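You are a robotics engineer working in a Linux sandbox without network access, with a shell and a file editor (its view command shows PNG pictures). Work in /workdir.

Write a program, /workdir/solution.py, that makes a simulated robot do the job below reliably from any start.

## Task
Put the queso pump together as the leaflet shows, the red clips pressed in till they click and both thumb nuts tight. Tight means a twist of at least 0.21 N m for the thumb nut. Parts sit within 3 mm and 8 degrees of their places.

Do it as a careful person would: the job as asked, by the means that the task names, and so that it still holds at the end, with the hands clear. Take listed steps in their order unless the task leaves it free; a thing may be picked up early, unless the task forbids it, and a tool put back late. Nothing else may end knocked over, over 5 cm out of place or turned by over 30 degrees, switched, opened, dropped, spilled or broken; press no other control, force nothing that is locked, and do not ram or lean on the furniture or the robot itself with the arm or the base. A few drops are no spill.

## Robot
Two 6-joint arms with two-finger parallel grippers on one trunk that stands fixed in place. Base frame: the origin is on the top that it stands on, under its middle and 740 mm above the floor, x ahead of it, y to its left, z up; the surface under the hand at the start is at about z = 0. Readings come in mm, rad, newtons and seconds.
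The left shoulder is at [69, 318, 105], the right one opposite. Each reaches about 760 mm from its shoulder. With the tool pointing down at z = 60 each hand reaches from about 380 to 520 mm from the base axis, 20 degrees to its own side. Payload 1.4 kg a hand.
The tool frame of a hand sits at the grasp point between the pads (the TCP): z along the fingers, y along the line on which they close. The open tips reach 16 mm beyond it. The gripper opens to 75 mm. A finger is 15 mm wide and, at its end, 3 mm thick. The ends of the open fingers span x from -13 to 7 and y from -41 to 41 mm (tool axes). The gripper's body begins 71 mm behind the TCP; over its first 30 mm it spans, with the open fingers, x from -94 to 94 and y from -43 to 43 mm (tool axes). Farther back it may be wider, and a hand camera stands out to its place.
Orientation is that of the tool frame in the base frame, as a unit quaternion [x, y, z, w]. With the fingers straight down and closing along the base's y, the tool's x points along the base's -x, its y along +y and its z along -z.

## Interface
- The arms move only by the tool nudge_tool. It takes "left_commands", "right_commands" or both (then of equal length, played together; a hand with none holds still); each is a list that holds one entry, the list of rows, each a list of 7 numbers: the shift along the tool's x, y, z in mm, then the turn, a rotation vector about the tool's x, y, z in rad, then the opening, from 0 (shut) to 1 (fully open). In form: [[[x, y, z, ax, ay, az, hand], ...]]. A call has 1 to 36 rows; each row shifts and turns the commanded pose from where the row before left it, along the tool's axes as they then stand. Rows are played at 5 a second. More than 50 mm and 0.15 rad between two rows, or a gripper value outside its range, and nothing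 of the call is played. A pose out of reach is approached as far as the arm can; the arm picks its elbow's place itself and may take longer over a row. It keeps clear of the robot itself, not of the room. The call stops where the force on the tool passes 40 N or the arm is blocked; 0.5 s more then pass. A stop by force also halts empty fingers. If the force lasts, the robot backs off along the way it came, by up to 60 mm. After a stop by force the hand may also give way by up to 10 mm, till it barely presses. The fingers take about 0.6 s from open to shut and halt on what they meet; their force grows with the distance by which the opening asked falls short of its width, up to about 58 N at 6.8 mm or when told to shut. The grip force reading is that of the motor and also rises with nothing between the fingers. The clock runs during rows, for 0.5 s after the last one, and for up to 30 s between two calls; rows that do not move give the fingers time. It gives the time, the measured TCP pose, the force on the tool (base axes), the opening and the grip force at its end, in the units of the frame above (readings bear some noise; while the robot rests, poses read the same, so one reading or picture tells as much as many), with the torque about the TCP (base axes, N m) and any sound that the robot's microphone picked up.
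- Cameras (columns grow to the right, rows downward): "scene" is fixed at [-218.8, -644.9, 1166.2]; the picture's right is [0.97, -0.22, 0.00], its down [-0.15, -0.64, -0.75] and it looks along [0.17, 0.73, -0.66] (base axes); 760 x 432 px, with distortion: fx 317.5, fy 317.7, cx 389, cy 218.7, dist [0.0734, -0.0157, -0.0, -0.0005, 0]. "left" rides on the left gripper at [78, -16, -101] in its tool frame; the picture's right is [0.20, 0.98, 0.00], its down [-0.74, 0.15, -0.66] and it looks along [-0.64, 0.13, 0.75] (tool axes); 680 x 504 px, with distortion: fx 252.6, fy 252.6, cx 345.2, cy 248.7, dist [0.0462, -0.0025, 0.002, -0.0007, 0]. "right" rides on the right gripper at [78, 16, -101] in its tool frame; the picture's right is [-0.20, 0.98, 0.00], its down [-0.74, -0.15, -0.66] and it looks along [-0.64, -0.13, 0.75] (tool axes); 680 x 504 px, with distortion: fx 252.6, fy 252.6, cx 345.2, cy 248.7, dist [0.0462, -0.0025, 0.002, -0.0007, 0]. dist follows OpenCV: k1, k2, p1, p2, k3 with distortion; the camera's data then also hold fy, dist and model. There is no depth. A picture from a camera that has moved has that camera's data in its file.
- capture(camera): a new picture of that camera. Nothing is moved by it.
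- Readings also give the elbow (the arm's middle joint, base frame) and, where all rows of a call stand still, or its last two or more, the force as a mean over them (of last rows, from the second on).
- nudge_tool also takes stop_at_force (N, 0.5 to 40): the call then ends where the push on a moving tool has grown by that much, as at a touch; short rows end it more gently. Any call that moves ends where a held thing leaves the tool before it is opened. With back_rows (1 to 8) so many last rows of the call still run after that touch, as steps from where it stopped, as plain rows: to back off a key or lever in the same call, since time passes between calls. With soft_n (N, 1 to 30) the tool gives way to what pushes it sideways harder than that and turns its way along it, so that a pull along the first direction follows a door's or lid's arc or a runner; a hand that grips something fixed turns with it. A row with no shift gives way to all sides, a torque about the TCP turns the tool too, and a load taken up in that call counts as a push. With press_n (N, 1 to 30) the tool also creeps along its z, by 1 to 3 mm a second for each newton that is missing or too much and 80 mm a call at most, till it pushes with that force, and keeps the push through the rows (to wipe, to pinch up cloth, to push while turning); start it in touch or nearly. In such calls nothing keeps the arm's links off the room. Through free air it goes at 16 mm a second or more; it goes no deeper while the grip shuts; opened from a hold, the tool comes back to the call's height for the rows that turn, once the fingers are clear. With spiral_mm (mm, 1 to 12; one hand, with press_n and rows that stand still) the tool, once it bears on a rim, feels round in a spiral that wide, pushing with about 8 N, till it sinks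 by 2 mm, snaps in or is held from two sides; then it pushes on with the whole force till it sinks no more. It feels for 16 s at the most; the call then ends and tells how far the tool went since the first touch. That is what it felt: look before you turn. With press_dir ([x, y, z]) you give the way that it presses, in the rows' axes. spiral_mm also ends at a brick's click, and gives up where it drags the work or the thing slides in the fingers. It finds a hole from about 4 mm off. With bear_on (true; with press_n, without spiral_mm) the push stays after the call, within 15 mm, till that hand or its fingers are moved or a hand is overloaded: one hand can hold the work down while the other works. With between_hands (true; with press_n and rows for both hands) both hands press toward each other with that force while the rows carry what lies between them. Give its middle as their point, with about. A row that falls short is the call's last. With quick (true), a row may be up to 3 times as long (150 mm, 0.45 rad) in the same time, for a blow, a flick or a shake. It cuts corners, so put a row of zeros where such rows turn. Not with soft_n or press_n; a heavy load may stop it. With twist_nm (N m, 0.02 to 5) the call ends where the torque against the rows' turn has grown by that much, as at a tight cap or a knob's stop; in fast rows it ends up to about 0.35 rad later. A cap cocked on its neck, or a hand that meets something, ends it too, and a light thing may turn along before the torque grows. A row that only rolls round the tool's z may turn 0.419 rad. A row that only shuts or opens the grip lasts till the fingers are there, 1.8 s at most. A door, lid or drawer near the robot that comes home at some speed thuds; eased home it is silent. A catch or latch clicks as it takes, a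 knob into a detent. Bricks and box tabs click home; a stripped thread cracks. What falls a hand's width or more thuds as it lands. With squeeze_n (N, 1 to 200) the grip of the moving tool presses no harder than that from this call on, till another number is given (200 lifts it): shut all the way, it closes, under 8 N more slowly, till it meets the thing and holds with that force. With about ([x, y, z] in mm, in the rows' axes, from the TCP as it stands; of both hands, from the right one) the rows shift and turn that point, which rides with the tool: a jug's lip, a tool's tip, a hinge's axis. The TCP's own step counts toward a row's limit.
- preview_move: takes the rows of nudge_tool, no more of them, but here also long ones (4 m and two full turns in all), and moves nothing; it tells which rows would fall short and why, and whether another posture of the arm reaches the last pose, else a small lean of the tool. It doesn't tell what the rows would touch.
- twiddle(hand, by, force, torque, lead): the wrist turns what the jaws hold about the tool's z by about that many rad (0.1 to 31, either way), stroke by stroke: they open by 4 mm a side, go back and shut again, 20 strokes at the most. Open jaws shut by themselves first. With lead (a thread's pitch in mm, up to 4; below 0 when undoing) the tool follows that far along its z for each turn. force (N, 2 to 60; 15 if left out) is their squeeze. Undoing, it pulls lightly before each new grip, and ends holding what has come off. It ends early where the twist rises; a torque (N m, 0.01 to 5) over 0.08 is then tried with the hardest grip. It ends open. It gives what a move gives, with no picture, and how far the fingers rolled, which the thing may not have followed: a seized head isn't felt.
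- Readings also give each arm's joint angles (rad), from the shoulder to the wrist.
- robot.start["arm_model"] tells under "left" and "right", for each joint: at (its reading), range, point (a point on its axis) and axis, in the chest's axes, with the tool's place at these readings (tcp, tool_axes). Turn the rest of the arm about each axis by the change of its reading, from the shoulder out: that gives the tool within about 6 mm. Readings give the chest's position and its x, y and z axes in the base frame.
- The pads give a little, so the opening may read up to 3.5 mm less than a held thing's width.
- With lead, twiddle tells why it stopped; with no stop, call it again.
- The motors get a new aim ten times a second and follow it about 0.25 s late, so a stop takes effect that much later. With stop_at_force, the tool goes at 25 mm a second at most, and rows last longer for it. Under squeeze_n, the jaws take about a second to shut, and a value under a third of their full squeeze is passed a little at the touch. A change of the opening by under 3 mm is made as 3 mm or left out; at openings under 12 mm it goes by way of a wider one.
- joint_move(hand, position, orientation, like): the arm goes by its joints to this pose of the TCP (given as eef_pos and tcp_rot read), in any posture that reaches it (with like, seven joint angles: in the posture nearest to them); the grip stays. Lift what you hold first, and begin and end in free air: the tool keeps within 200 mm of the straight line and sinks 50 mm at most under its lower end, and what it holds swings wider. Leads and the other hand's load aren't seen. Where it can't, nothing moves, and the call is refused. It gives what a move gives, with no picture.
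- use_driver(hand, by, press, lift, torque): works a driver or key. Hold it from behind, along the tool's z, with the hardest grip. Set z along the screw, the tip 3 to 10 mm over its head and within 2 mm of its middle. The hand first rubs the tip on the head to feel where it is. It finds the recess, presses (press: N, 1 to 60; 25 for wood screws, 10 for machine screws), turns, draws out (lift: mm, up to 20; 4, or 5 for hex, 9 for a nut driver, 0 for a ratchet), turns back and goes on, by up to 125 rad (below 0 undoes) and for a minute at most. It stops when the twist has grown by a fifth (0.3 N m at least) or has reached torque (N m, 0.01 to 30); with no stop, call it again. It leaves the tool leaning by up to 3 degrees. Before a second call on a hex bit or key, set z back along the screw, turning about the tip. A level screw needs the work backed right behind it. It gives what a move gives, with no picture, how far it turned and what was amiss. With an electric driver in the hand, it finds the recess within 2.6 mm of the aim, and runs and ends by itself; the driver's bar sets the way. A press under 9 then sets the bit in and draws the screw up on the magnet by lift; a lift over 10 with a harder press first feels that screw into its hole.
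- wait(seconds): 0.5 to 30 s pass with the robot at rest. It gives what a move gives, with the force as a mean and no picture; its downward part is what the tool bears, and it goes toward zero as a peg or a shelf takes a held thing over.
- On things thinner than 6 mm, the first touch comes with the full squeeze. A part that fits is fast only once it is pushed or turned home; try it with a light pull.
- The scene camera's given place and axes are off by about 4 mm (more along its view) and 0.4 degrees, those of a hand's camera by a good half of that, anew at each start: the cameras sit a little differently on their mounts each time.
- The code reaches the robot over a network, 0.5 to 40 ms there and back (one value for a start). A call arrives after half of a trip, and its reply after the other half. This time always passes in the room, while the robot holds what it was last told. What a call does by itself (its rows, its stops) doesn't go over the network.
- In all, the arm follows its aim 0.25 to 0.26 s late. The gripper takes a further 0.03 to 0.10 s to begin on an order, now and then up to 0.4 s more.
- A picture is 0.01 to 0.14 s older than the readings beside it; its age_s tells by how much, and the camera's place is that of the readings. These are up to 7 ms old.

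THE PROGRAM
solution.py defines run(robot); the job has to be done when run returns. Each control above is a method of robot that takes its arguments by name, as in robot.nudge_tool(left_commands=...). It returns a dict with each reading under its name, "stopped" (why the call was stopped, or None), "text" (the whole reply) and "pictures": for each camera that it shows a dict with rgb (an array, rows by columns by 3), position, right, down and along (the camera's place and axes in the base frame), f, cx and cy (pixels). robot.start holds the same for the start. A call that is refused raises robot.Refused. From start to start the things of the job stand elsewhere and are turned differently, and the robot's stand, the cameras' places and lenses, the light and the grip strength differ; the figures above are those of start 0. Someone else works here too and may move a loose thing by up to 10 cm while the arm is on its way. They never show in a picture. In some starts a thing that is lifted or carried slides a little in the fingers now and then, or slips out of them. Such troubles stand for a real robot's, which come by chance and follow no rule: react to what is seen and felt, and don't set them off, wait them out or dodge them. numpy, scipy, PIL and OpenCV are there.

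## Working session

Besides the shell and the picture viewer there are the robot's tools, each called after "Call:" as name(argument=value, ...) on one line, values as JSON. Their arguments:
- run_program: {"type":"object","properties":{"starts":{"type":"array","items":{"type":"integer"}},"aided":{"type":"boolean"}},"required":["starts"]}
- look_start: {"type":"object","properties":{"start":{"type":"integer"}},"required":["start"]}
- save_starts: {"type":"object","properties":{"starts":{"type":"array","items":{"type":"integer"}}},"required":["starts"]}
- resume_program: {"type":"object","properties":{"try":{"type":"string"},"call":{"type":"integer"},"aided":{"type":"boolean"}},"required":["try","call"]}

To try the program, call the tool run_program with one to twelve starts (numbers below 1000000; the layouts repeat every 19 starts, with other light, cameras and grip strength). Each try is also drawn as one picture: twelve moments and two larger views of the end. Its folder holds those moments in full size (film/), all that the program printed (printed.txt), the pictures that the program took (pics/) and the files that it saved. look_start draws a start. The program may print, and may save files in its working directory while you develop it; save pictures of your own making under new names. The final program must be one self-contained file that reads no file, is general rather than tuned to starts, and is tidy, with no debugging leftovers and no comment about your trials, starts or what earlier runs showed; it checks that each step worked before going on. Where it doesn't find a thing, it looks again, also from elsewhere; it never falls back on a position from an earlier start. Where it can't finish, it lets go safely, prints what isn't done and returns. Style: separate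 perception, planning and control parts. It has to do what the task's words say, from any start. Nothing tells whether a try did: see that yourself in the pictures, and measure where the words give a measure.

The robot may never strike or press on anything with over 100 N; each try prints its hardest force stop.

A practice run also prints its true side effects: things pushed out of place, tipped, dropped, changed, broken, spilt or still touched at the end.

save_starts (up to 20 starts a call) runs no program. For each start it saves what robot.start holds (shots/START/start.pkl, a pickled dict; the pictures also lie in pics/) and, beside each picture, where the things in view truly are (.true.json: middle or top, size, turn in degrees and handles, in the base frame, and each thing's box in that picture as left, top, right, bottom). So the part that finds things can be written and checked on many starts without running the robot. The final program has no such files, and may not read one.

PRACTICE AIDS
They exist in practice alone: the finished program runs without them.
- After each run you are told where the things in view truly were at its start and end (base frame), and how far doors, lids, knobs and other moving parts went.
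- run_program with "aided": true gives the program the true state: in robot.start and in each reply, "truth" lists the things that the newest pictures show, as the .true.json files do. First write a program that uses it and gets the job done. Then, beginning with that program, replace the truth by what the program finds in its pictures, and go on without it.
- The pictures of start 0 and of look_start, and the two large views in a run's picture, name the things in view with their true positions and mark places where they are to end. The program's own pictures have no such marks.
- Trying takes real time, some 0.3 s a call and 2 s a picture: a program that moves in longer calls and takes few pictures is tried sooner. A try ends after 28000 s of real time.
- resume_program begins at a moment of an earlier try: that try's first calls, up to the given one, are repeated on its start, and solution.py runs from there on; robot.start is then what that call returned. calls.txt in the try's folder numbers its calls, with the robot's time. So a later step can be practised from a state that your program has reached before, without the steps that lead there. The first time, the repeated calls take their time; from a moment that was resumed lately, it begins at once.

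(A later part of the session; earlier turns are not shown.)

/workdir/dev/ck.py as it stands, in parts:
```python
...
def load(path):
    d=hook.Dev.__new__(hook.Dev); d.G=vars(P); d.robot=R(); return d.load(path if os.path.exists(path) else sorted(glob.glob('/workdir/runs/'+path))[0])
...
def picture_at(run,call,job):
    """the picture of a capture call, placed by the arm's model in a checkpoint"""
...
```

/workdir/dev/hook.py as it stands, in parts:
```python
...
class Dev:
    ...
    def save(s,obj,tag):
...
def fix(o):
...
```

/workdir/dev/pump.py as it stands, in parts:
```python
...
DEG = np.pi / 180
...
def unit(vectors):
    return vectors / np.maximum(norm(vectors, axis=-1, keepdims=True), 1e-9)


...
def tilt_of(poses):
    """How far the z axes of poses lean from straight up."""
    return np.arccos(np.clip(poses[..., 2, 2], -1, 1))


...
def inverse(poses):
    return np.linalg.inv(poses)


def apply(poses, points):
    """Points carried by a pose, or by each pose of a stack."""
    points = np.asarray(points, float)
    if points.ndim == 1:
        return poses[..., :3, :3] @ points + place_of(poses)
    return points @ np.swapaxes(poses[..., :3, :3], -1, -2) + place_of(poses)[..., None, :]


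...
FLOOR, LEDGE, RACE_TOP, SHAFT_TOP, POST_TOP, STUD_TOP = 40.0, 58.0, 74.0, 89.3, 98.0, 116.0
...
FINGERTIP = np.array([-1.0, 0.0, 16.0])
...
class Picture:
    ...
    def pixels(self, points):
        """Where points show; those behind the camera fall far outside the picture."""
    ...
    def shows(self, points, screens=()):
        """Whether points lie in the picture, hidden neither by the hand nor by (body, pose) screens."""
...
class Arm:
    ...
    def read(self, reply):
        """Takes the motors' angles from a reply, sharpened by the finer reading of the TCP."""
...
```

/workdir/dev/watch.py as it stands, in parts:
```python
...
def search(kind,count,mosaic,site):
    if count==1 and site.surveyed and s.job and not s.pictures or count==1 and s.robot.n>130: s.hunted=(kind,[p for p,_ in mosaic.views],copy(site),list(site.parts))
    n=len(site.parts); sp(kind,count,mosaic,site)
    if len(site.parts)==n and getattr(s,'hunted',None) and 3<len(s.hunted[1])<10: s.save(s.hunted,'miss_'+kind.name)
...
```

Call:
run_program(starts=[262,239,264,263,268,242,241,269])

```text
start 262: the program ran to its end; ended at 1510 s after 796 calls; force stops 0; side effects: none; picture: runs/035_start262/film.png
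truly, at the start (base frame, mm): pump housing middle [319.0, 348.0, 70.0], turned -91.0 degrees; bronze bush middle [290.0, 673.0, 17.0], turned 69.0 degrees; black rotor middle [307.0, 498.0, 29.0], turned -91.0 degrees; white roller middle [137.0, 505.0, 9.0], turned -95.0 degrees; white roller middle [350.0, 640.0, 22.0], turned -175.0 degrees; white roller middle [180.0, 145.0, 22.0], turned -86.0 degrees; blue retainer middle [155.0, 641.0, 19.0], turned 99.0 degrees; pump tube middle [431.0, 529.0, 19.0], turned 177.0 degrees; clear cover middle [401.0, 132.0, 35.0], turned -91.0 degrees; red tube clip middle [183.0, 250.0, 18.0], turned -125.0 degrees; red tube clip middle [241.0, 134.0, 18.0], turned 113.0 degrees; thumb nut middle [164.0, 441.0, 21.0], turned 9.0 degrees; thumb nut middle [458.0, 296.0, 21.0], turned -107.0 degrees; loose red shirt middle [272.0, -147.0, 44.0], its own corners (two of the hem, then the upper outer ends) [[177.0, -157.0, 5.0], [282.0, -128.0, 2.0], [192.0, -277.0, 12.0], [202.0, -88.0, 1.0]], the middle of its top edge [383.0, -180.0, 5.0], 12% lying open
truly, at the end (base frame, mm): pump housing middle [318.0, 348.0, 70.0], turned -91.0 degrees; black rotor middle [329.0, 348.0, 78.0], turned -91.0 degrees; white roller middle [344.0, 333.0, 77.0], turned 126.0 degrees; white roller middle [314.0, 333.0, 77.0], turned -178.0 degrees; white roller middle [315.0, 363.0, 77.0], turned -162.0 degrees; white roller middle [344.0, 362.0, 77.0], turned 14.0 degrees; blue retainer middle [329.0, 348.0, 97.0], turned -91.0 degrees; pump tube middle [293.0, 348.0, 77.0], turned -91.0 degrees; clear cover middle [329.0, 348.0, 110.0], turned -91.0 degrees; red tube clip middle [250.0, 310.0, 87.0], turned 89.0 degrees; red tube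 clip middle [252.0, 389.0, 87.0], turned 89.0 degrees; thumb nut middle [327.0, 276.0, 124.0], turned -89.0 degrees; thumb nut middle [330.0, 420.0, 124.0], turned -128.0 degrees; loose red shirt middle [272.0, -147.0, 44.0], its own corners (two of the hem, then the upper outer ends) [[177.0, -157.0, 5.0], [282.0, -128.0, 2.0], [192.0, -277.0, 12.0], [202.0, -88.0, 1.0]], the middle of its top edge [383.0, -180.0, 5.0], 12% lying open
sim 1510s real 2938s cpu 129s calls 796; [46] bush: it has slipped in the fingers | [162] roller: it has slipped in the fingers | [364] tube: it lies 3.7 mm and 0 degrees from its seat | [796] done: the pump is together and both nuts are tight

start 239: the program ran to its end; ended at 1465 s after 739 calls; force stops 0; side effects: none; picture: runs/035_start239/film.png
truly, at the start (base frame, mm): pump housing middle [325.0, 350.0, 70.0], turned -90.0 degrees; bronze bush middle [233.0, 473.0, 17.0], turned 44.0 degrees; black rotor middle [311.0, 500.0, 29.0], turned -90.0 degrees; white roller middle [260.0, 673.0, 22.0], turned -122.0 degrees; white roller middle [217.0, 678.0, 22.0], turned -35.0 degrees; white roller middle [148.0, 60.0, 10.0], turned -7.0 degrees; white roller middle [319.0, 35.0, 22.0], turned -98.0 degrees; blue retainer middle [161.0, 570.0, 21.0], turned -165.0 degrees; pump tube middle [421.0, 572.0, 19.0], turned 0.0 degrees; clear cover middle [411.0, 135.0, 35.0], turned -90.0 degrees; red tube clip middle [237.0, 235.0, 18.0], turned 38.0 degrees; red tube clip middle [226.0, 135.0, 29.0], turned -90.0 degrees; thumb nut middle [128.0, 239.0, 9.0], turned 131.0 degrees; thumb nut middle [304.0, 107.0, 21.0], turned -117.0 degrees; brown prep board middle [436.0, 350.0, 6.0], turned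 -90.0 degrees; queso pump leaflet middle [603.0, 350.0, 145.0], turned -90.0 degrees
truly, at the end (base frame, mm): pump housing middle [325.0, 350.0, 70.0], turned -90.0 degrees; black rotor middle [336.0, 350.0, 78.0], turned 179.0 degrees; white roller middle [351.0, 365.0, 77.0], turned -141.0 degrees; white roller middle [321.0, 365.0, 77.0], turned -173.0 degrees; white roller middle [350.0, 335.0, 77.0], turned 130.0 degrees; white roller middle [320.0, 336.0, 77.0], turned -23.0 degrees; blue retainer middle [335.0, 350.0, 97.0], turned 90.0 degrees; pump tube middle [302.0, 350.0, 77.0], turned -90.0 degrees; clear cover middle [335.0, 351.0, 110.0], turned -90.0 degrees; red tube clip middle [258.0, 311.0, 87.0], turned 89.0 degrees; red tube clip middle [258.0, 390.0, 87.0], turned 89.0 degrees; thumb nut middle [336.0, 422.0, 124.0], turned 114.0 degrees; thumb nut middle [336.0, 278.0, 124.0], turned -96.0 degrees; loose red shirt middle [272.0, -147.0, 44.0], its own corners (two of the hem, then the upper outer ends) [[177.0, -157.0, 5.0], [282.0, -128.0, 2.0], [192.0, -277.0, 12.0], [202.0, -88.0, 1.0]], the middle of its top edge [383.0, -180.0, 5.0], 12% lying open; folded crew shirt middle [361.0, -281.0, -309.0], turned -91.0 degrees; shirt board middle [352.0, -280.0, -324.0], turned -90.0 degrees
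sim 1465s real 2847s cpu 142s calls 739; [220] retainer: it is not where it was | push nut [113. 237.   8.] by [ -29. -106.    0.] c3.4 lean 40 z[7. 7. 7.] | [285] nut: the left arm was stopped: fell short | push nut [ 79. 183.   9.] by [50. -0.  0.] c3.0 lean 20 z[5. 5. 5.] | [332] tube: it lies 2.7 mm and 0 degrees from its seat | [739] done: the pump is together and both nuts are tight

start 264: the program ran to its end; ended at 1896 s after 1260 calls; force stops 0; side effects: none; picture: runs/035_start264/film.png
truly, at the start (base frame, mm): pump housing middle [223.0, 336.0, 68.0], turned -2.0 degrees; bronze bush middle [404.0, 388.0, 17.0], turned -48.0 degrees; black rotor middle [400.0, 523.0, 29.0], turned 147.0 degrees; white roller middle [429.0, 330.0, 22.0], turned -129.0 degrees; white roller middle [231.0, 25.0, 22.0], turned 140.0 degrees; white roller middle [322.0, 34.0, 22.0], turned 10.0 degrees; pump tube middle [330.0, 641.0, 19.0], turned -96.0 degrees; clear cover middle [411.0, 135.0, 35.0], turned -90.0 degrees; red tube clip middle [257.0, 148.0, 18.0], turned 96.0 degrees; thumb nut middle [258.0, 204.0, 21.0], turned 125.0 degrees; thumb nut middle [277.0, 79.0, 21.0], turned 118.0 degrees; brown prep board middle [436.0, 350.0, 6.0], turned -90.0 degrees; queso pump leaflet middle [603.0, 350.0, 145.0], turned -90.0 degrees; loose red shirt middle [272.0, -147.0, 44.0], its own corners (two of the hem, then the upper outer ends) [[177.0, -157.0, 5.0], [282.0, -128.0, 2.0], [192.0, -277.0, 12.0], [202.0, -88.0, 1.0]], the middle of its top edge [383.0, -180.0, 5.0], 12% lying open
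truly, at the end (base frame, mm): pump housing middle [221.0, 336.0, 68.0], turned -2.0 degrees; black rotor middle [221.0, 347.0, 76.0], turned 179.0 degrees; white roller middle [207.0, 362.0, 75.0], turned -100.0 degrees; white roller middle [236.0, 361.0, 76.0], turned 92.0 degrees; white roller middle [206.0, 333.0, 75.0], turned -119.0 degrees; white roller middle [236.0, 332.0, 76.0], turned -68.0 degrees; blue retainer middle [221.0, 347.0, 95.0], turned -91.0 degrees; pump tube middle [221.0, 311.0, 75.0], turned -2.0 degrees; clear cover middle [221.0, 347.0, 108.0], turned -2.0 degrees; red tube clip middle [259.0, 268.0, 86.0], turned -3.0 degrees; red tube clip middle [180.0, 270.0, 84.0], turned -2.0 degrees; thumb nut middle [148.0, 349.0, 121.0], turned 90.0 degrees; thumb nut middle [292.0, 345.0, 124.0], turned 158.0 degrees; loose red shirt middle [272.0, -147.0, 44.0], its own corners (two of the hem, then the upper outer ends) [[177.0, -157.0, 5.0], [282.0, -128.0, 2.0], [192.0, -277.0, 12.0], [202.0, -88.0, 1.0]], the middle of its top edge [383.0, -180.0, 5.0], 12% lying open
sim 1896s real 4730s cpu 111s calls 1260; [237] tube: it is no longer in line with its seat | [1260] done: the pump is together and both nuts are tight

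start 263: the program ran to its end; ended at 787 s after 319 calls; force stops 0; side effects: none; picture: runs/035_start263/film.png
truly, at the start (base frame, mm): pump housing middle [212.0, 69.0, 68.0], turned 2.0 degrees; bronze bush middle [407.0, 67.0, 17.0], turned -102.0 degrees; black rotor middle [186.0, 359.0, 29.0], turned 86.0 degrees; white roller middle [276.0, 277.0, 22.0], turned -46.0 degrees; white roller middle [444.0, 190.0, 22.0], turned -24.0 degrees; white roller middle [327.0, -163.0, 22.0], turned 111.0 degrees; blue retainer middle [283.0, 360.0, 22.0], turned 44.0 degrees; pump tube middle [415.0, 339.0, 19.0], turned -7.0 degrees; clear cover middle [411.0, -165.0, 35.0], turned -90.0 degrees; red tube clip middle [263.0, -103.0, 18.0], turned -92.0 degrees; red tube clip middle [357.0, 54.0, 18.0], turned -81.0 degrees; thumb nut middle [149.0, -63.0, 15.0], turned 112.0 degrees; thumb nut middle [344.0, -291.0, 14.0], turned 50.0 degrees; loose red shirt middle [272.0, -447.0, 44.0], its own corners (two of the hem, then the upper outer ends) [[177.0, -457.0, 5.0], [282.0, -428.0, 2.0], [192.0, -577.0, 12.0], [202.0, -388.0, 1.0]], the middle of its top edge [383.0, -480.0, 5.0], 12% lying open; brown prep board middle [436.0, 50.0, 6.0], turned -90.0 degrees; queso pump leaflet middle [603.0, 50.0, 145.0], turned -90.0 degrees
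truly, at the end (base frame, mm): pump housing middle [215.0, 72.0, 68.0], turned -1.0 degrees; bronze bush middle [201.0, 37.0, 54.0], turned -79.0 degrees; black rotor middle [186.0, 359.0, 29.0], turned 86.0 degrees; white roller middle [276.0, 277.0, 22.0], turned -46.0 degrees; white roller middle [444.0, 190.0, 22.0], turned -24.0 degrees; white roller middle [152.0, -280.0, 10.0], turned -45.0 degrees; white roller middle [327.0, -163.0, 22.0], turned 111.0 degrees; blue retainer middle [283.0, 360.0, 22.0], turned 44.0 degrees; pump tube middle [415.0, 339.0, 19.0], turned -7.0 degrees; clear cover middle [411.0, -165.0, 35.0], turned -90.0 degrees; red tube clip middle [263.0, -103.0, 18.0], turned -92.0 degrees; red tube clip middle [357.0, 54.0, 18.0], turned -81.0 degrees; thumb nut middle [149.0, -63.0, 15.0], turned 112.0 degrees; thumb nut middle [343.0, -291.0, 14.0], turned 51.0 degrees; loose red shirt middle [272.0, -447.0, 44.0], its own corners (two of the hem, then the upper outer ends) [[177.0, -457.0, 5.0], [282.0, -428.0, 2.0], [192.0, -577.0, 12.0], [202.0, -388.0, 1.0]], the middle of its top edge [383.0, -480.0, 5.0], 12% lying open
sim 787s real 1173s cpu 140s calls 319; [100] bush: it has gone down beside its seat | [108] bush: the housing is not where it was | [123] bush: the housing is not in view | [138] bush: the housing is not in view | [153] bush: the housing is not in view | [167] bush: the housing is not in view | [182] bush: the housing is not in view | [184] it has slipped in the fingers | [195] bush: the housing is not in view | [210] bush: the housing is not in view | [224] bush: the housing is not in view | [237] bush: the housing is not in view | [251] bush: the housing is not in view | [264] bush: the housing is not in view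 | [278] bush: the housing is not in view | [291] bush: the housing is not in view | [305] bush: the housing is not in vi

start 268: the program ran to its end; ended at 1686 s after 849 calls; force stops 0; side effects: none; picture: runs/035_start268/film.png
truly, at the start (base frame, mm): pump housing middle [300.0, 279.0, 70.0], turned 79.0 degrees; bronze bush middle [195.0, 684.0, 14.0], turned -166.0 degrees; black rotor middle [295.0, 534.0, 29.0], turned -91.0 degrees; white roller middle [281.0, 617.0, 22.0], turned 34.0 degrees; white roller middle [184.0, 582.0, 22.0], turned -72.0 degrees; white roller middle [214.0, 44.0, 22.0], turned 2.0 degrees; white roller middle [307.0, 133.0, 22.0], turned -94.0 degrees; blue retainer middle [398.0, 687.0, 20.0], turned 52.0 degrees; pump tube middle [421.0, 552.0, 19.0], turned -6.0 degrees; clear cover middle [398.0, 69.0, 35.0], turned -95.0 degrees; red tube clip middle [174.0, 180.0, 18.0], turned -137.0 degrees; red tube clip middle [428.0, 298.0, 18.0], turned -89.0 degrees; thumb nut middle [140.0, 228.0, 9.0], turned -102.0 degrees; thumb nut middle [272.0, -17.0, 9.0], turned -45.0 degrees; brown prep board middle [436.0, 350.0, 6.0], turned -90.0 degrees; queso pump leaflet middle [603.0, 350.0, 145.0], turned -90.0 degrees
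truly, at the end (base frame, mm): pump housing middle [300.0, 279.0, 70.0], turned 79.0 degrees; black rotor middle [289.0, 281.0, 78.0], turned -101.0 degrees; white roller middle [278.0, 298.0, 77.0], turned -165.0 degrees; white roller middle [301.0, 263.0, 77.0], turned 68.0 degrees; white roller middle [306.0, 292.0, 77.0], turned 88.0 degrees; white roller middle [272.0, 269.0, 77.0], turned -38.0 degrees; blue retainer middle [289.0, 281.0, 97.0], turned -11.0 degrees; pump tube middle [325.0, 274.0, 77.0], turned 79.0 degrees; clear cover middle [289.0, 280.0, 110.0], turned 79.0 degrees; red tube clip middle [358.0, 227.0, 87.0], turned -101.0 degrees; red tube clip middle [373.0, 305.0, 87.0], turned 79.0 degrees; thumb nut middle [303.0, 352.0, 124.0], turned -79.0 degrees; thumb nut middle [275.0, 210.0, 124.0], turned -84.0 degrees; loose red shirt middle [272.0, -147.0, 44.0], its own corners (two of the hem, then the upper outer ends) [[177.0, -157.0, 5.0], [282.0, -128.0, 2.0], [192.0, -277.0, 12.0], [202.0, -88.0, 1.0]], the middle of its top edge [383.0, -180.0, 5.0], 12% lying open
sim 1686s real 3322s cpu 150s calls 849; [97] rotor: it is not where it was | push nut [132. 227.   9.] by [-21. -77.   0.] c2.1 lean 20 z[5. 5. 5.] | [409] clip: it has gone down beside its seat | [429] clip: it has gone down beside its seat | push nut [264. -18.   9.] by [24.  6.  0.] c0.7 lean 10 z[4. 4. 4.] | [849] done: the pump is together and both nuts are tight

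start 242: the program ran to its end; ended at 1360 s after 699 calls; force stops 0; side effects: none; picture: runs/035_start242/film.png
truly, at the start (base frame, mm): pump housing middle [325.0, 350.0, 70.0], turned -90.0 degrees; bronze bush middle [287.0, 520.0, 17.0], turned 130.0 degrees; black rotor middle [410.0, 496.0, 29.0], turned 92.0 degrees; white roller middle [201.0, 700.0, 9.0], turned 3.0 degrees; white roller middle [250.0, 650.0, 22.0], turned -157.0 degrees; white roller middle [152.0, 119.0, 10.0], turned 111.0 degrees; white roller middle [392.0, 21.0, 22.0], turned -130.0 degrees; blue retainer middle [306.0, 638.0, 22.0], turned 2.0 degrees; pump tube middle [467.0, 623.0, 19.0], turned -88.0 degrees; clear cover middle [411.0, 135.0, 35.0], turned -90.0 degrees; red tube clip middle [226.0, 135.0, 29.0], turned -90.0 degrees; thumb nut middle [179.0, 424.0, 21.0], turned 157.0 degrees; thumb nut middle [315.0, 71.0, 21.0], turned -34.0 degrees; loose red shirt middle [272.0, -147.0, 44.0], its own corners (two of the hem, then the upper outer ends) [[177.0, -157.0, 5.0], [282.0, -128.0, 2.0], [192.0, -277.0, 12.0], [202.0, -88.0, 1.0]], the middle of its top edge [383.0, -180.0, 5.0], 12% lying open; brown prep board middle [436.0, 350.0, 6.0], turned -90.0 degrees
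truly, at the end (base frame, mm): pump housing middle [325.0, 350.0, 70.0], turned -90.0 degrees; black rotor middle [336.0, 350.0, 78.0], turned 180.0 degrees; white roller middle [350.0, 335.0, 77.0], turned 163.0 degrees; white roller middle [321.0, 365.0, 77.0], turned 85.0 degrees; white roller middle [320.0, 336.0, 77.0], turned 155.0 degrees; white roller middle [351.0, 365.0, 77.0], turned -32.0 degrees; blue retainer middle [335.0, 350.0, 97.0], turned 0.0 degrees; pump tube middle [301.0, 349.0, 77.0], turned -91.0 degrees; clear cover middle [337.0, 351.0, 110.0], turned -90.0 degrees; red tube clip middle [258.0, 311.0, 87.0], turned -91.0 degrees; red tube clip middle [258.0, 390.0, 87.0], turned 90.0 degrees; thumb nut middle [336.0, 422.0, 124.0], turned -42.0 degrees; thumb nut middle [336.0, 278.0, 124.0], turned -13.0 degrees; loose red shirt middle [272.0, -147.0, 44.0], its own corners (two of the hem, then the upper outer ends) [[177.0, -157.0, 5.0], [282.0, -128.0, 2.0], [192.0, -277.0, 12.0], [202.0, -88.0, 1.0]], the middle of its top edge [383.0, -180.0, 5.0], 12% lying open
sim 1360s real 2735s cpu 118s calls 699; push clip [191. 350.  16.] by [   2. -140.    0.] c1.2 lean 0 z[15. 15. 15.] | [581] nut: the fingers stop 5 mm from their place | [699] done: the pump is together and both nuts are tight

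start 241: the program ran to its end; ended at 1711 s after 877 calls; force stops 0; side effects: none; picture: runs/035_start241/film.png
truly, at the start (base frame, mm): pump housing middle [325.0, 350.0, 70.0], turned -90.0 degrees; bronze bush middle [279.0, 666.0, 17.0], turned -89.0 degrees; black rotor middle [311.0, 500.0, 29.0], turned -90.0 degrees; white roller middle [183.0, 539.0, 22.0], turned -100.0 degrees; white roller middle [129.0, 101.0, 10.0], turned -11.0 degrees; blue retainer middle [181.0, 486.0, 22.0], turned -162.0 degrees; pump tube middle [423.0, 603.0, 19.0], turned -3.0 degrees; clear cover middle [411.0, 135.0, 35.0], turned -90.0 degrees; red tube clip middle [156.0, 346.0, 14.0], turned 131.0 degrees; red tube clip middle [467.0, 271.0, 18.0], turned -2.0 degrees; thumb nut middle [223.0, 184.0, 21.0], turned 3.0 degrees; thumb nut middle [446.0, 344.0, 21.0], turned 89.0 degrees; loose red shirt middle [272.0, -147.0, 44.0], its own corners (two of the hem, then the upper outer ends) [[177.0, -157.0, 5.0], [282.0, -128.0, 2.0], [192.0, -277.0, 12.0], [202.0, -88.0, 1.0]], the middle of its top edge [383.0, -180.0, 5.0], 12% lying open; brown prep board middle [436.0, 350.0, 6.0], turned -90.0 degrees
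truly, at the end (base frame, mm): pump housing middle [325.0, 350.0, 70.0], turned -90.0 degrees; black rotor middle [336.0, 350.0, 78.0], turned -179.0 degrees; white roller middle [322.0, 365.0, 77.0], turned 163.0 degrees; blue retainer middle [336.0, 350.0, 97.0], turned -179.0 degrees; pump tube middle [302.0, 350.0, 77.0], turned -90.0 degrees; clear cover middle [337.0, 350.0, 110.0], turned -90.0 degrees; red tube clip middle [258.0, 390.0, 87.0], turned 91.0 degrees; red tube clip middle [258.0, 311.0, 87.0], turned 90.0 degrees; thumb nut middle [336.0, 278.0, 124.0], turned -2.0 degrees; thumb nut middle [336.0, 422.0, 124.0], turned 99.0 degrees; loose red shirt middle [272.0, -147.0, 43.0], its own corners (two of the hem, then the upper outer ends) [[177.0, -157.0, 5.0], [282.0, -128.0, 2.0], [192.0, -277.0, 12.0], [202.0, -88.0, 1.0]], the middle of its top edge [383.0, -180.0, 5.0], 12% lying open
sim 1711s real 3405s cpu 199s calls 877; [300] clip: the left arm was stopped: fell short | push clip [146. 350.  13.] by [-29. 106.   0.] c1.7 lean 10 z[16. 16.  4.] | push clip [110. 413.   6.] by [-13.  48.   0.] c0.8 lean 20 z[5. 5. 5.] | [381] tube: it lies 3.2 mm and 0 degrees from its seat | [405] tube: it sticks 3 mm above its seat | [431] tube: it lies 6.0 mm and 1 degrees from its seat | push nut [436. 350.  21.] by [   1. -110.    0.] c1.0 lean 10 z[16. 16. 16.] | [877] done: the pump is together and both nuts are tight

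start 269: the program ran to its end; ended at 1527 s after 783 calls; force stops 0; side effects: none; picture: runs/035_start269/film.png
truly, at the start (base frame, mm): pump housing middle [309.0, 355.0, 70.0], turned -88.0 degrees; bronze bush middle [165.0, 571.0, 17.0], turned 81.0 degrees; black rotor middle [256.0, 661.0, 29.0], turned 9.0 degrees; white roller middle [458.0, 467.0, 22.0], turned 37.0 degrees; white roller middle [350.0, 505.0, 22.0], turned -39.0 degrees; white roller middle [191.0, -5.0, 9.0], turned -2.0 degrees; white roller middle [272.0, 30.0, 22.0], turned 117.0 degrees; blue retainer middle [404.0, 484.0, 22.0], turned -179.0 degrees; pump tube middle [415.0, 627.0, 19.0], turned 176.0 degrees; clear cover middle [401.0, 142.0, 35.0], turned -88.0 degrees; red tube clip middle [173.0, 386.0, 18.0], turned 125.0 degrees; red tube clip middle [160.0, 144.0, 18.0], turned -51.0 degrees; thumb nut middle [263.0, 196.0, 21.0], turned -38.0 degrees; thumb nut middle [286.0, 134.0, 21.0], turned -88.0 degrees; loose red shirt middle [272.0, -147.0, 44.0], its own corners (two of the hem, then the upper outer ends) [[177.0, -157.0, 5.0], [282.0, -128.0, 2.0], [192.0, -277.0, 12.0], [202.0, -88.0, 1.0]], the middle of its top edge [383.0, -180.0, 5.0], 12% lying open; brown prep board middle [420.0, 358.0, 6.0], turned -88.0 degrees
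truly, at the end (base frame, mm): pump housing middle [308.0, 355.0, 70.0], turned -88.0 degrees; black rotor middle [320.0, 355.0, 78.0], turned 1.0 degrees; white roller middle [305.0, 370.0, 77.0], turned 171.0 degrees; blue retainer middle [319.0, 355.0, 97.0], turned -179.0 degrees; pump tube middle [285.0, 354.0, 77.0], turned -88.0 degrees; clear cover middle [320.0, 356.0, 110.0], turned -89.0 degrees; red tube clip middle [240.0, 393.0, 87.0], turned 92.0 degrees; red tube clip middle [243.0, 314.0, 87.0], turned -89.0 degrees; thumb nut middle [317.0, 427.0, 124.0], turned -7.0 degrees; thumb nut middle [322.0, 283.0, 124.0], turned -80.0 degrees; loose red shirt middle [272.0, -147.0, 44.0], its own corners (two of the hem, then the upper outer ends) [[177.0, -157.0, 5.0], [282.0, -128.0, 2.0], [192.0, -277.0, 12.0], [202.0, -88.0, 1.0]], the middle of its top edge [383.0, -180.0, 5.0], 12% lying open
sim 1527s real 3048s cpu 143s calls 783; push clip [166. 392.  17.] by [-2. 50.  0.] c0.6 lean 0 z[15. 15. 15.] | [337] tube: it has gone down beside its seat | [359] tube: it lies 2.9 mm and 0 degrees from its seat | [783] done: the pump is together and both nuts are tight
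```

```bash
cd /workdir && awk -F'[][ ]' '$2>=75 && $2<=130' runs/035_start263/log.txt | grep -v "outright" | cut -c1-190; ls runs/035_start263 | head -30
```

```text
[75 166s]  first_held 0.85/342 [ 3.4  0.1 -1.2] [-0.3 -0.6  0. ]deg w 33.6 ov2
[77 168s]  follow_held 0.82/342 0.84/347 [0.  0.1 0.1] [ 0.2 -0.3  0. ]deg w 33.6 ov3
[77 168s] places 71 left cost 2.5 seat 0 w 35/42 at [230.  83.  71.] lean 1
[80 179s]   run () tip miss [ 0.2  0.1 -1.2] [ 0.2 -0.2  0.1]deg F [-0.5 -0.7  0.2]
[81 179s]  follow_held 0.80/342 0.82/351 [ 0.1 -0.  -0.3] [-0.3  0.1 -0. ]deg w 33.6 ov4
[81 179s]   housing 0.89/2277 [ 0.   0.  -0.6] [-0.1  0.   0. ]deg
[83 183s]   run () tip miss [ 0.3  0.7 -0.2] [-0.1  0.1  0. ]deg F [-0.5 -0.5 -0.2]
[84 183s]  follow_held 0.80/343 0.81/350 [ 0.2 -0.1 -0.2] [-0.2  0.2 -0. ]deg w 33.6 ov5
[84 183s]   housing 0.89/2268 [ 0.2  0.2 -0.7] [-0.1  0.   0.1]deg
[86 188s]   run (11.5,) tip miss [  0.1  -0.4 -11.1] [ 0.2  0.  -0.2]deg F [-0.9 -0.1  0.1]
[87 190s]   run (18.5,) tip miss [  0.8  -0.1 -19.7] [ 0.4  0.2 -0.1]deg F [ 0.  -0.4  0.6]
[88 191s]   run (28.5,) tip miss [  0.8   0.3 -29.7] [ 0.2  0.2 -0.1]deg F [ 0.  -0.2 -0.5]
[89 193s]   run (38.5,) tip miss [  1.4  -0.  -33.9] [-0.   0.1  0. ]deg F [-1.6  0.2  4.6]
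[90 197s]   wiggle (3,) [228.2  82.8  88. ] F [-2.4  3.2  0.3]
[91 201s]   wiggle (5,) [227.4  83.1  88.2] F [-0.4  1.7  0.1]
[92 206s]   wiggle (7,) [227.3  83.   86.5] F [-3.   2.3 -0.6]
[93 207s]   run (48.5,) tip miss [ -0.3   0.6 -36.5] [-0.2 -0.   0.3]deg F [-1.7  2.2  8.6]
[94 212s]   wiggle (3,) [228.2  84.1  85.2] F [-6.3  3.5  4. ]
[95 216s]   wiggle (5,) [228.   84.1  84.9] F [-5.3  4.9  4.6]
[96 220s]   wiggle (7,) [230.   85.4  75.9] F [-2.8  5.  -1.7]
[97 222s]   run (52.8,) tip miss [  2.2   2.6 -47. ] [0.5 0.  1.2]deg F [-1.8  4.9  5.5]
[98 226s]   wiggle (3,) [230.9  85.5  75.2] F [-2.4  3.8  1.9]
[99 230s]   wiggle (5,) [231.6  85.7  75.4] F [-1.9  4.6  2.5]
[100 235s]   wiggle (7,) [232.3  86.5  74.2] F [-1.3  3.7  1.9]
[100 235s] !! bush: it has gone down beside its seat
[103 238s]  follow_held 0.80/343 0.82/349 [ 0.1 -0.2 -0.1] [-0.2  0.1 -0. ]deg w 33.6 ov6
[103 238s] places 71 left cost 2.5 seat 0 w 35/42 at [224.  80.  70.] lean 2
[107 250s]   run () tip miss [-1.3 -0.6 -2.3] [0.1 0.3 0.3]deg F [-0.3  0.1 -0.4]
[108 250s]  follow_held 0.79/344 0.81/342 [0.1 0.1 0. ] [ 0.4 -0.2  0. ]deg w 33.6 ov7
[108 250s] !! bush: the housing is not where it was
[123 283s] !! bush: the housing is not in view
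calls.txt
ck_0067_survey.pkl
ck_0076_picked_bush.pkl
film
film.png
log.txt
ov
pics
printed.txt
solution.py
```

View /workdir/runs/035_start263/film.png

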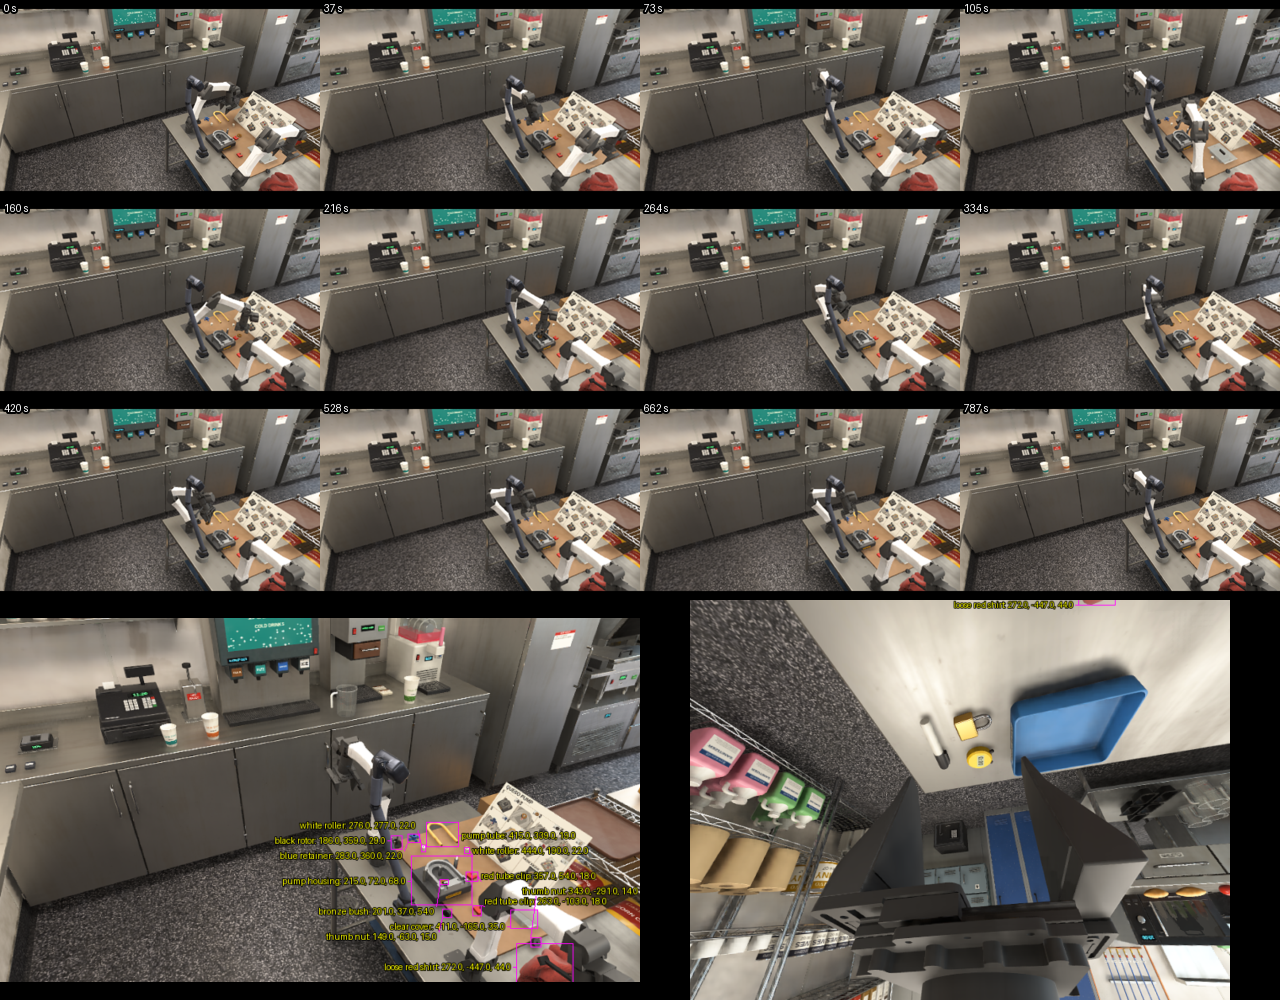

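```bash
cd /workdir && cat > dev/t_lat.py <<'EOF'
import glob,re,numpy as np,collections
# depth (below first contact) at which wiggles began, by kind
res=collections.defaultdict(list)
for f in sorted(glob.glob('/workdir/runs/02[6-9]_*/log.txt')+glob.glob('/workdir/runs/03*/log.txt')):
    L=open(f).read().split('\n'); kind=None; last=None; seq=[]
    for l in L:
        m=re.search(r'choose (\w+) ',l)
        if m: kind=m.group(1)
        m=re.search(r'run \((.*?)\) tip miss \[(.*?)\]',l)
        if m and m.group(1).strip(): last=np.array(m.group(2).split(),float); cmd=float(m.group(1).strip(',')); 
        m=re.search(r'wiggle \((\d)',l)
        if m:
            if m.group(1)=='3': seq.append(f'{-last[2]-3.5:.0f}/{cmd-3.5:.0f}:3')
            elif seq: seq[-1]+=m.group(1)
        if seq and ('at seat' in l or '!!' in l):
            res[kind].append(f.split('/')[-2].replace('_start','s')+' '+' '.join(seq)+(' !'+l.split(':')[-1][:22] if '!!' in l else '')); seq=[]
for k in ('bush','rotor','roller','retainer','tube'):
    print(k,len(res[k])); [print('   ',x) for x in res[k] if k!='roller' or re.search(r' [12]\d/',x)]
EOF
python3 dev/t_lat.py
```

```text
bush 14
    031s214 3/8:3 45/49:3
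    031s219 35/45:357 ! it sticks 14 mm above
    031s220 32/35:35 33/45:357 ! it sticks 13 mm above
    031s221 41/45:3
    031s225 31/35:3 32/47:357 ! it sticks 13 mm above
    031s228 4/8:3
    032s231 33/45:35 43/49:357
    032s234 35/45:357 ! it sticks 11 mm above
    032s244 34/45:357 ! it sticks 13 mm above
    032s244 35/45:357 ! it sticks 13 mm above
    034s238 35/45:357 ! it sticks 13 mm above
    034s264 37/45:3
    035s263 30/35:357 33/45:357 44/49:357 ! it has gone down besi
    035s264 37/45:3
rotor 3
    032s236 4/8:357 4/15:357 ! it sticks 37 mm above
    032s236 4/8:357 4/15:357 ! it sticks 37 mm above
    032s236 3/8:357 4/15:357 ! it sticks 37 mm above
roller 34
    031s216 26/31:35
    031s223 5/8:35 26/31:3
    031s225 12/15:3
    032s231 26/31:35
    032s233 23/29:35
    032s244 21/25:3 23/31:357
    032s248 21/25:3
    032s248 2/8:357 3/15:35 18/25:3
    032s249 3/8:3 20/25:357 23/31:357
    034s238 25/31:35
    034s240 22/25:3
    034s263 24/31:357
    035s239 26/31:35
    035s242 22/25:3 23/29:357
retainer 0
tube 6
    031s219 4/8:3
    031s221 5/8:3
    031s228 12/18:357 ! it sticks 3 mm above 
    034s263 4/8:3
    035s241 13/18:357 ! it sticks 3 mm above 
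    035s262 2/8:3
```

```bash
cd /workdir && cat src/42_housing.py | sed -n 1,75p; grep -n "capture" runs/035_start263/calls.txt | awk -F: '{print $2}' | awk '$1>100 && $1<140' | tr '\n' ';'; grep "housing \[" runs/035_start263/log.txt | cut -c1-100
```

```text
# ----------------------------------------------------------------------------------------------
# Perception: the board and the housing, and the arms' calibration on them
# ----------------------------------------------------------------------------------------------

FREE = (0.15, 0.15, 0.15, 30, 30, 30)
LEVEL = (1e-3, 1e-3, 0.2, 30, 30, 0.1)
FIXED = (1e-3, 1e-3, 1e-3, 0.1, 0.1, 0.1)
WORK_AREA = ((30, -560), (560, 780))


def is_brown(colours):
    red, green, blue = np.moveaxis(colours, -1, 0)
    return (red > 1.2 * blue) & (red > 1.07 * green) & (red < 1.55 * green) & (green > 1.05 * blue)


def search_board(pictures):
    """The board's pose, from where brown gives way to other colours; None if nowhere."""
    grid = Grid(np.subtract(WORK_AREA[0], (0, 60)), WORK_AREA[1], 4.0)
    votes, views = 0.0, 0.5
    for picture in pictures:
        colours, shown = grid.lay_out(picture, BOARD_TOP, steep=0.4 if picture.arm else 0.15)
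        votes, views = votes + np.where(is_brown(colours), 1, -1) * shown, views + shown
    rims = [grid.stamp([rectangle(-out, 330, -330 - out, 330 + out)], 490) for out in (-30, 0, 30)]
    pattern = 2 * rims[1] - rims[0] - rims[2]
    score, near_edge = grid.best_match((votes / views).astype('f4'), pattern, np.arange(-14, 15) * DEG)
    return near_edge @ shift(270 * X) if score > 0.15 * np.abs(pattern).sum() else None


def fit_board(pictures, rough, housing):
    """The board's pose from its edges, starting where its colour shows it or else from a rough pose."""
    fits = [fit_edges(BOARD, guess, pictures, LEVEL, spans, [(HOUSING, housing), (LEAFLET, guess @ LEAFLET_ON_BOARD)])
            for guess, spans in ((search_board(pictures), (8, 6, 4, 3, 2)), (rough, (20, 14, 8, 6, 4, 3, 2)))
            if guess is not None]
    for fit in fits:
        if fit.support > 0.45 and norm(place_of(fit.pose) - place_of(rough)) < 120:
            return fit.pose
    raise Setback('the board is not in view')


def sight(body, guess, picture, reach, screens=()):
    """A large body's fit in one picture near a guessed pose, or None if it doesn't show clearly."""
    wide = (np.arange(0.88, 1.13, 0.04), np.arange(-8, 9, 4) * DEG) if reach > 12 else ()
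    start = slide_onto_edges(body, guess, picture, reach, screens, *wide) if reach else guess
    spans = (6, 4, 3, 2, 2) if wide else (4, 3, 2, 2)
    fit = fit_edges(body, start, [picture], FREE if reach else np.divide(FREE, 10), spans, screens)
    if reach > 14 and fit.support < 0.75:
        return sight(body, fit.pose, picture, 14, screens)
    return fit if fit.support > 0.6 and fit.length > 350 else None


def search_housing(pictures, board, body=HOUSING):
    """Looks all over the board for the bright rim of the race; gives the best picture and fit."""
    grid = Grid(place_of(board)[:2] - (330, 380), place_of(board)[:2] + (110, 380), 3.0)
    rim = grid.stamp([solid[:, :2] for solid in HOUSING.solids if solid[:, 2].max() == RACE_TOP], 125)
    rim = cv2.GaussianBlur(rim, (0, 0), 0.7) - cv2.GaussianBlur(rim, (0, 0), 2.5)
    for height in BOARD_TOP + np.array([0, 16, -16]):
        matches = []
        for picture in pictures:
            colours, shown = grid.lay_out(picture, height + RACE_TOP, [(LEAFLET, board @ LEAFLET_ON_BOARD)])
            light = np.log(colours[..., 2] + 6)
            ridges = np.clip((light - cv2.GaussianBlur(light, (0, 0), 3)) / 0.2, -1, 1) * shown
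            matches.append((*grid.best_match(ridges.astype('f4'), rim, around(48)), picture))
        matches.sort(key=lambda match: -match[0])
        found = [(picture, sight(body, shift(height * Z) @ pose, picture, 16)) for _, pose, picture in matches[:5]]
        found = [(picture, fit) for picture, fit in found if fit and fit.support > 0.75]
        if found:
            return max(found, key=lambda pair: pair[1].support * pair[1].length ** 0.2)
    return None, None


class Calibration:
    """Fits an arm's errors, and the poses of some landmarks, to that arm's sightings of them."""

    UNEXPLAINED = np.diag(np.r_[np.full(3, 0.09 * DEG), np.full(3, 0.3)] ** 2)

103 237.6 s capture;108 249.8 s capture;113 256.6 s capture;115 264.3 s capture;117 268.7 s capture;119 274.6 s capture;121 278.9 s capture;123 283.3 s capture;127 292.4 s capture;129 296.3 s capture;132 307.3 s capture;134 315.7 s capture;136 318.4 s capture;138 322.0 s capture;[67 122s] housing [229.5  81.6  11.2] 91.7 parts [('tube', [432.0, 340.0, 19.0]), ('cover', [426.0, 
```

```bash
cd /workdir/dev && cat > t_x.py <<'EOF'
from ck import *
from PIL import Image
tiles=[]
for run in ('035_start242','035_start262','035_start269'):
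    job=fix(load(f'/workdir/runs/{run}/'+[f for f in os.listdir(f'/workdir/runs/{run}') if 'survey' in f][0]))
    H=job.site.housing; c=apply(H,(0,0,58))
    ps=[p for p in job.pictures if p.shows(c[None]).all()]
    ps.sort(key=lambda p:norm(p.eye-c)/max(0.1,np.sin(np.arccos(unit(p.eye-c)[2])))**0.7)
    for p in ps[:3]:
        u=p.pixels(c).astype(int); r=int(45*p.focus[0]/norm(p.eye-c))
        t=p.rgb[max(0,u[1]-r):u[1]+r,max(0,u[0]-r):u[0]+r]
        tiles.append(cv2.resize((255*(t/255.)**0.6).astype('u1'),(400,400),interpolation=cv2.INTER_CUBIC))
Image.fromarray(np.vstack([np.hstack(tiles[i:i+3]) for i in (0,3,6)])).save('/workdir/v.png')
EOF
OMP_NUM_THREADS=1 python3 t_x.py
```

```text
(no output)
```

View /workdir/v.png

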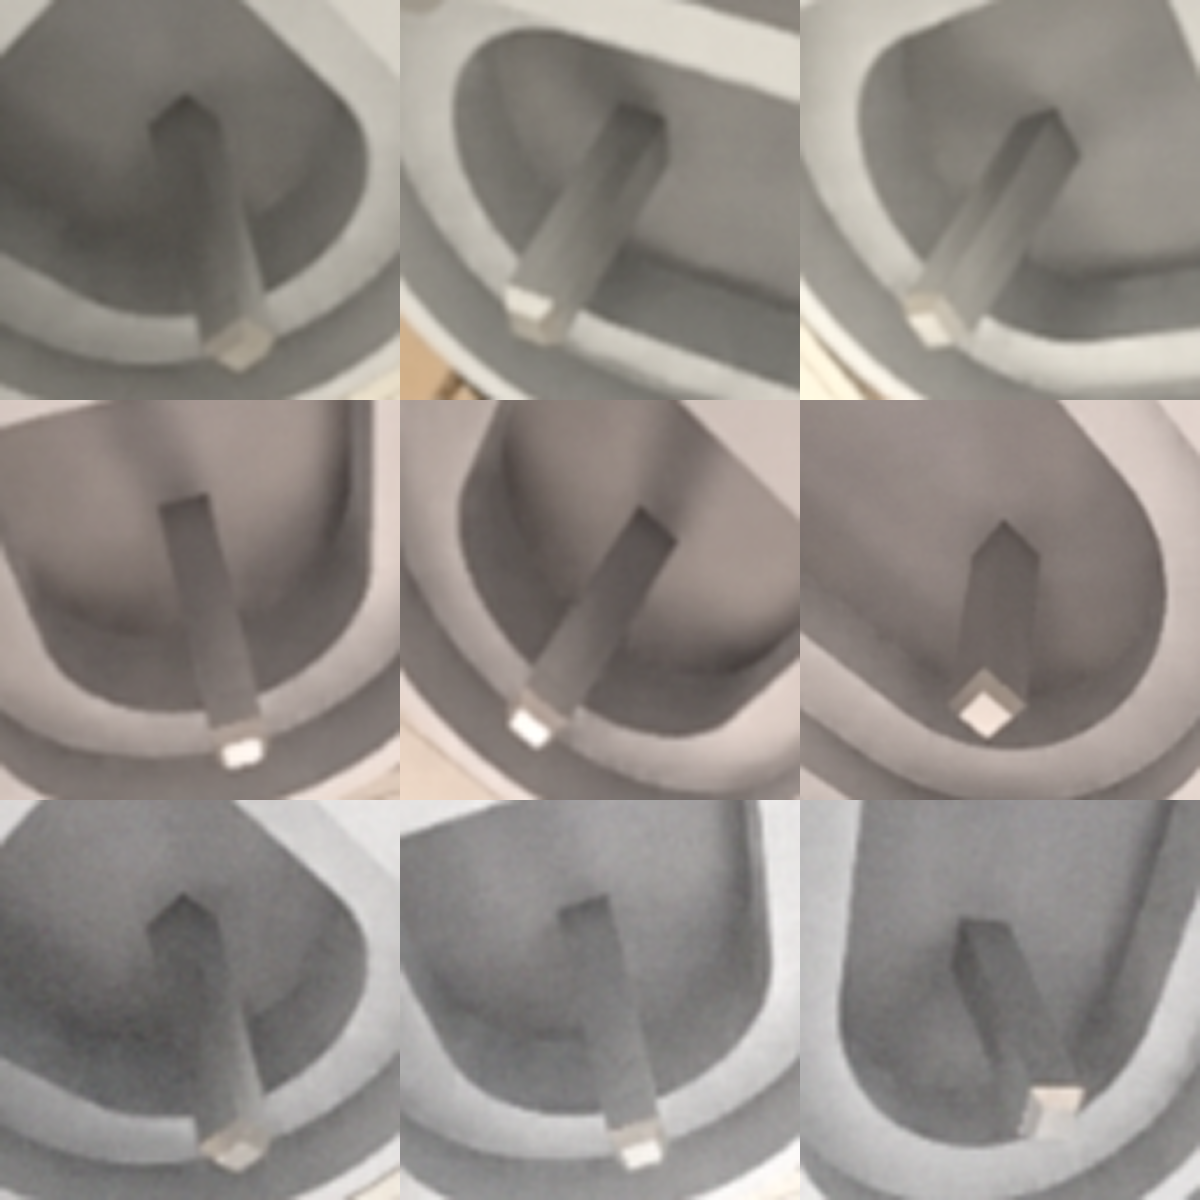

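```bash
cd /workdir/dev && cat > t_x.py <<'EOF'
from ck import *
import re
rows=[]
for d in sorted(glob.glob('/workdir/runs/03[1245]_*')):
    run=d.split('/')[-1]
    ck=[f for f in sorted(os.listdir(d)) if 'picked_bush' in f]
    if not ck or not os.path.exists(d+'/log.txt'): continue
    try: job=fix(load(d+'/'+ck[0]))
    except Exception as e: print(run,'noload',e); continue
    call=None; tries=[]
    for l in open(d+'/log.txt'):
        if 'DONE bush' in l: break
        if 'follow_held' in l: call=int(l[1:].split()[0])
        m=re.search(r'run \((.*?)\) tip miss \[(.*?)\]',l)
        if m and m.group(1).strip():
            cmd=float(m.group(1).strip(',')); v=np.array(m.group(2).split(),float)
            if cmd<12: tries.append([call,None,0])
            if tries[-1][1] is None and cmd+v[2]>5.5 and cmd>20: tries[-1][1]=-v[2]-3.5
            tries[-1][2]=cmd-3.5
    for call,stuck,last in tries:
        try: p=picture_at(run,call,job)
        except Exception as e: print(run,call,'nopic'); continue
        T=inverse(job.site.housing)@p.tool
        back=-T[:3,0]
        rows.append((np.degrees(np.arctan2(back[1],back[0])),run,stuck,last,180-tilt_of(T)/DEG,np.degrees(np.arcsin(T[2,0])),apply(T,FINGERTIP)-(0,0,SHAFT_TOP+3.5)))
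for r in sorted(rows,key=lambda r:abs(r[0])): print(f'back of hand toward {r[0]:6.0f}  lean {r[4]:3.0f} ({r[5]:+3.0f}) tip {r[6].round(1)} last {r[3]:.0f}',r[1],'STUCK %.0f'%r[2] if r[2] else '')
EOF
OMP_NUM_THREADS=1 python3 t_x.py
```

```text
back of hand toward      0  lean   9 ( -9) tip [-0.1  0.4  2.8] last 49 031_start213 
back of hand toward      0  lean   1 ( +1) tip [ 1.3  0.1 -0.2] last 49 035_start242 
back of hand toward      0  lean  18 (-18) tip [-0.9 -0.1  1.8] last 49 031_start228 
back of hand toward    -15  lean   3 ( -3) tip [ 2.2 -0.1  3.1] last 51 031_start219 
back of hand toward     15  lean   2 ( +2) tip [0.  1.1 0.1] last 51 035_start241 
back of hand toward    -15  lean   3 ( -3) tip [ 1.2 -1.3  0.9] last 51 034_start238 
back of hand toward     15  lean   4 ( +4) tip [-0.1 -0.1  4. ] last 47 035_start262 
back of hand toward     15  lean   8 ( -8) tip [-0.8 -0.2  2.8] last 49 034_start266 
back of hand toward     15  lean  11 (-11) tip [-1.4  0.2  1.1] last 49 032_start232 
back of hand toward     15  lean  11 (-11) tip [1.7 0.3 1.4] last 49 034_start262 
back of hand toward     15  lean  11 (-11) tip [-1.7  0.9  2.9] last 51 031_start227 
back of hand toward     30  lean   2 ( +1) tip [0.3 0.9 1.3] last 51 034_start242 
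back of hand toward    -30  lean   2 ( +2) tip [-1.  -1.3  4.3] last 49 034_start263 
back of hand toward    -30  lean   2 ( -2) tip [ 0.3  1.7 -0.2] last 49 031_start223 
back of hand toward    -30  lean  21 (-21) tip [-1.4 -1.8  3.9] last 49 032_start235 
back of hand toward    -30  lean   3 ( +3) tip [-0.4  0.3  2.7] last 49 031_start222 
back of hand toward     45  lean  21 (-21) tip [1.3 2.1 2.9] last 49 032_start233 
back of hand toward    -60  lean   1 ( +1) tip [ 1.7 -3.5  2.8] last 49 035_start263 STUCK 33
back of hand toward     60  lean   2 ( -2) tip [1.1 2.1 2.9] last 45 034_start238 STUCK 35
back of hand toward     60  lean   1 ( -1) tip [0.5 0.2 1. ] last 45 031_start220 STUCK 33
back of hand toward     60  lean   4 ( +2) tip [-0.1 -0.5  0.3] last 49 032_start231 STUCK 33
back of hand toward    -60  lean   1 ( +1) tip [ 0.5 -1.   4.5] last 45 032_start244 STUCK 34
back of hand toward     60  lean   2 ( -2) tip [-0.1  2.8  2. ] last 45 031_start219 STUCK 35
back of hand toward    -75  lean   1 ( -1) tip [ 1.  -1.7  1.5] last 49 034_start264 STUCK 37
back of hand toward    -75  lean   1 ( -1) tip [ 0.3 -1.4  0.8] last 47 032_start245 
back of hand toward    -75  lean   1 ( -1) tip [-0.6 -0.9  0.4] last 49 031_start220 
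back of hand toward    -75  lean   1 ( -1) tip [-0.2 -1.2  0.3] last 49 035_start264 STUCK 37
back of hand toward     75  lean   2 ( -2) tip [-0.   0.6  0.9] last 49 034_start239 
back of hand toward    -90  lean   1 ( -1) tip [ 0.8 -0.4 -0.4] last 51 032_start237 
back of hand toward    -90  lean   1 ( +1) tip [-1.1 -1.4  2.4] last 51 032_start244 
back of hand toward    -90  lean   2 ( -2) tip [0.5 0.1 0.6] last 49 034_start241 
back of hand toward    -90  lean   2 ( -2) tip [-0.8 -0.1  1.6] last 51 035_start269 
back of hand toward    -90  lean   2 ( -2) tip [1.6 0.6 2.5] last 51 032_start236 
back of hand toward     90  lean   2 ( -2) tip [-0.4 -0.9 -0.9] last 49 034_start265 
back of hand toward     91  lean   1 ( +0) tip [-1.   0.3  2.7] last 49 035_start239 
back of hand toward    120  lean   3 ( -1) tip [-1.9  2.   2.4] last 47 031_start225 STUCK 32
back of hand toward    120  lean   1 ( -1) tip [ 0.7  0.5 -1. ] last 45 032_start234 STUCK 35
back of hand toward    120  lean   1 ( +1) tip [-2.3 -1.2  4.1] last 45 032_start244 STUCK 35
back of hand toward    148  lean   8 ( +8) tip [-1.4  1.1  7.5] last 51 031_start221 
back of hand toward    150  lean   4 ( -4) tip [-3.1  1.4 -3.8] last 49 031_start214 
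back of hand toward   -164  lean  11 (+11) tip [-0.1 -2.   2.8] last 51 034_start240 
back of hand toward   -165  lean  10 (+10) tip [-2.8  0.3  2. ] last 51 032_start248 
back of hand toward   -165  lean   2 ( +2) tip [-1.5  0.   1.5] last 49 035_start268 
back of hand toward    165  lean   2 ( -2) tip [-2.1  0.5  0.1] last 49 032_start234 
back of hand toward    165  lean   5 ( +5) tip [1.3 0.6 0.2] last 49 031_start230 
back of hand toward   -165  lean   1 ( +1) tip [-1.3  1.1  1.4] last 51 034_start268 
back of hand toward   -165  lean  11 (+11) tip [1.9 0.4 6.4] last 49 034_start267 
back of hand toward    165  lean   2 ( -2) tip [-4.   0.3  2.3] last 47 031_start225 
back of hand toward   -165  lean  10 (+10) tip [-1.6  1.1  4.7] last 51 031_start216 
back of hand toward   -180  lean   3 ( +2) tip [0.6 1.6 1.4] last 49 032_start249 
```

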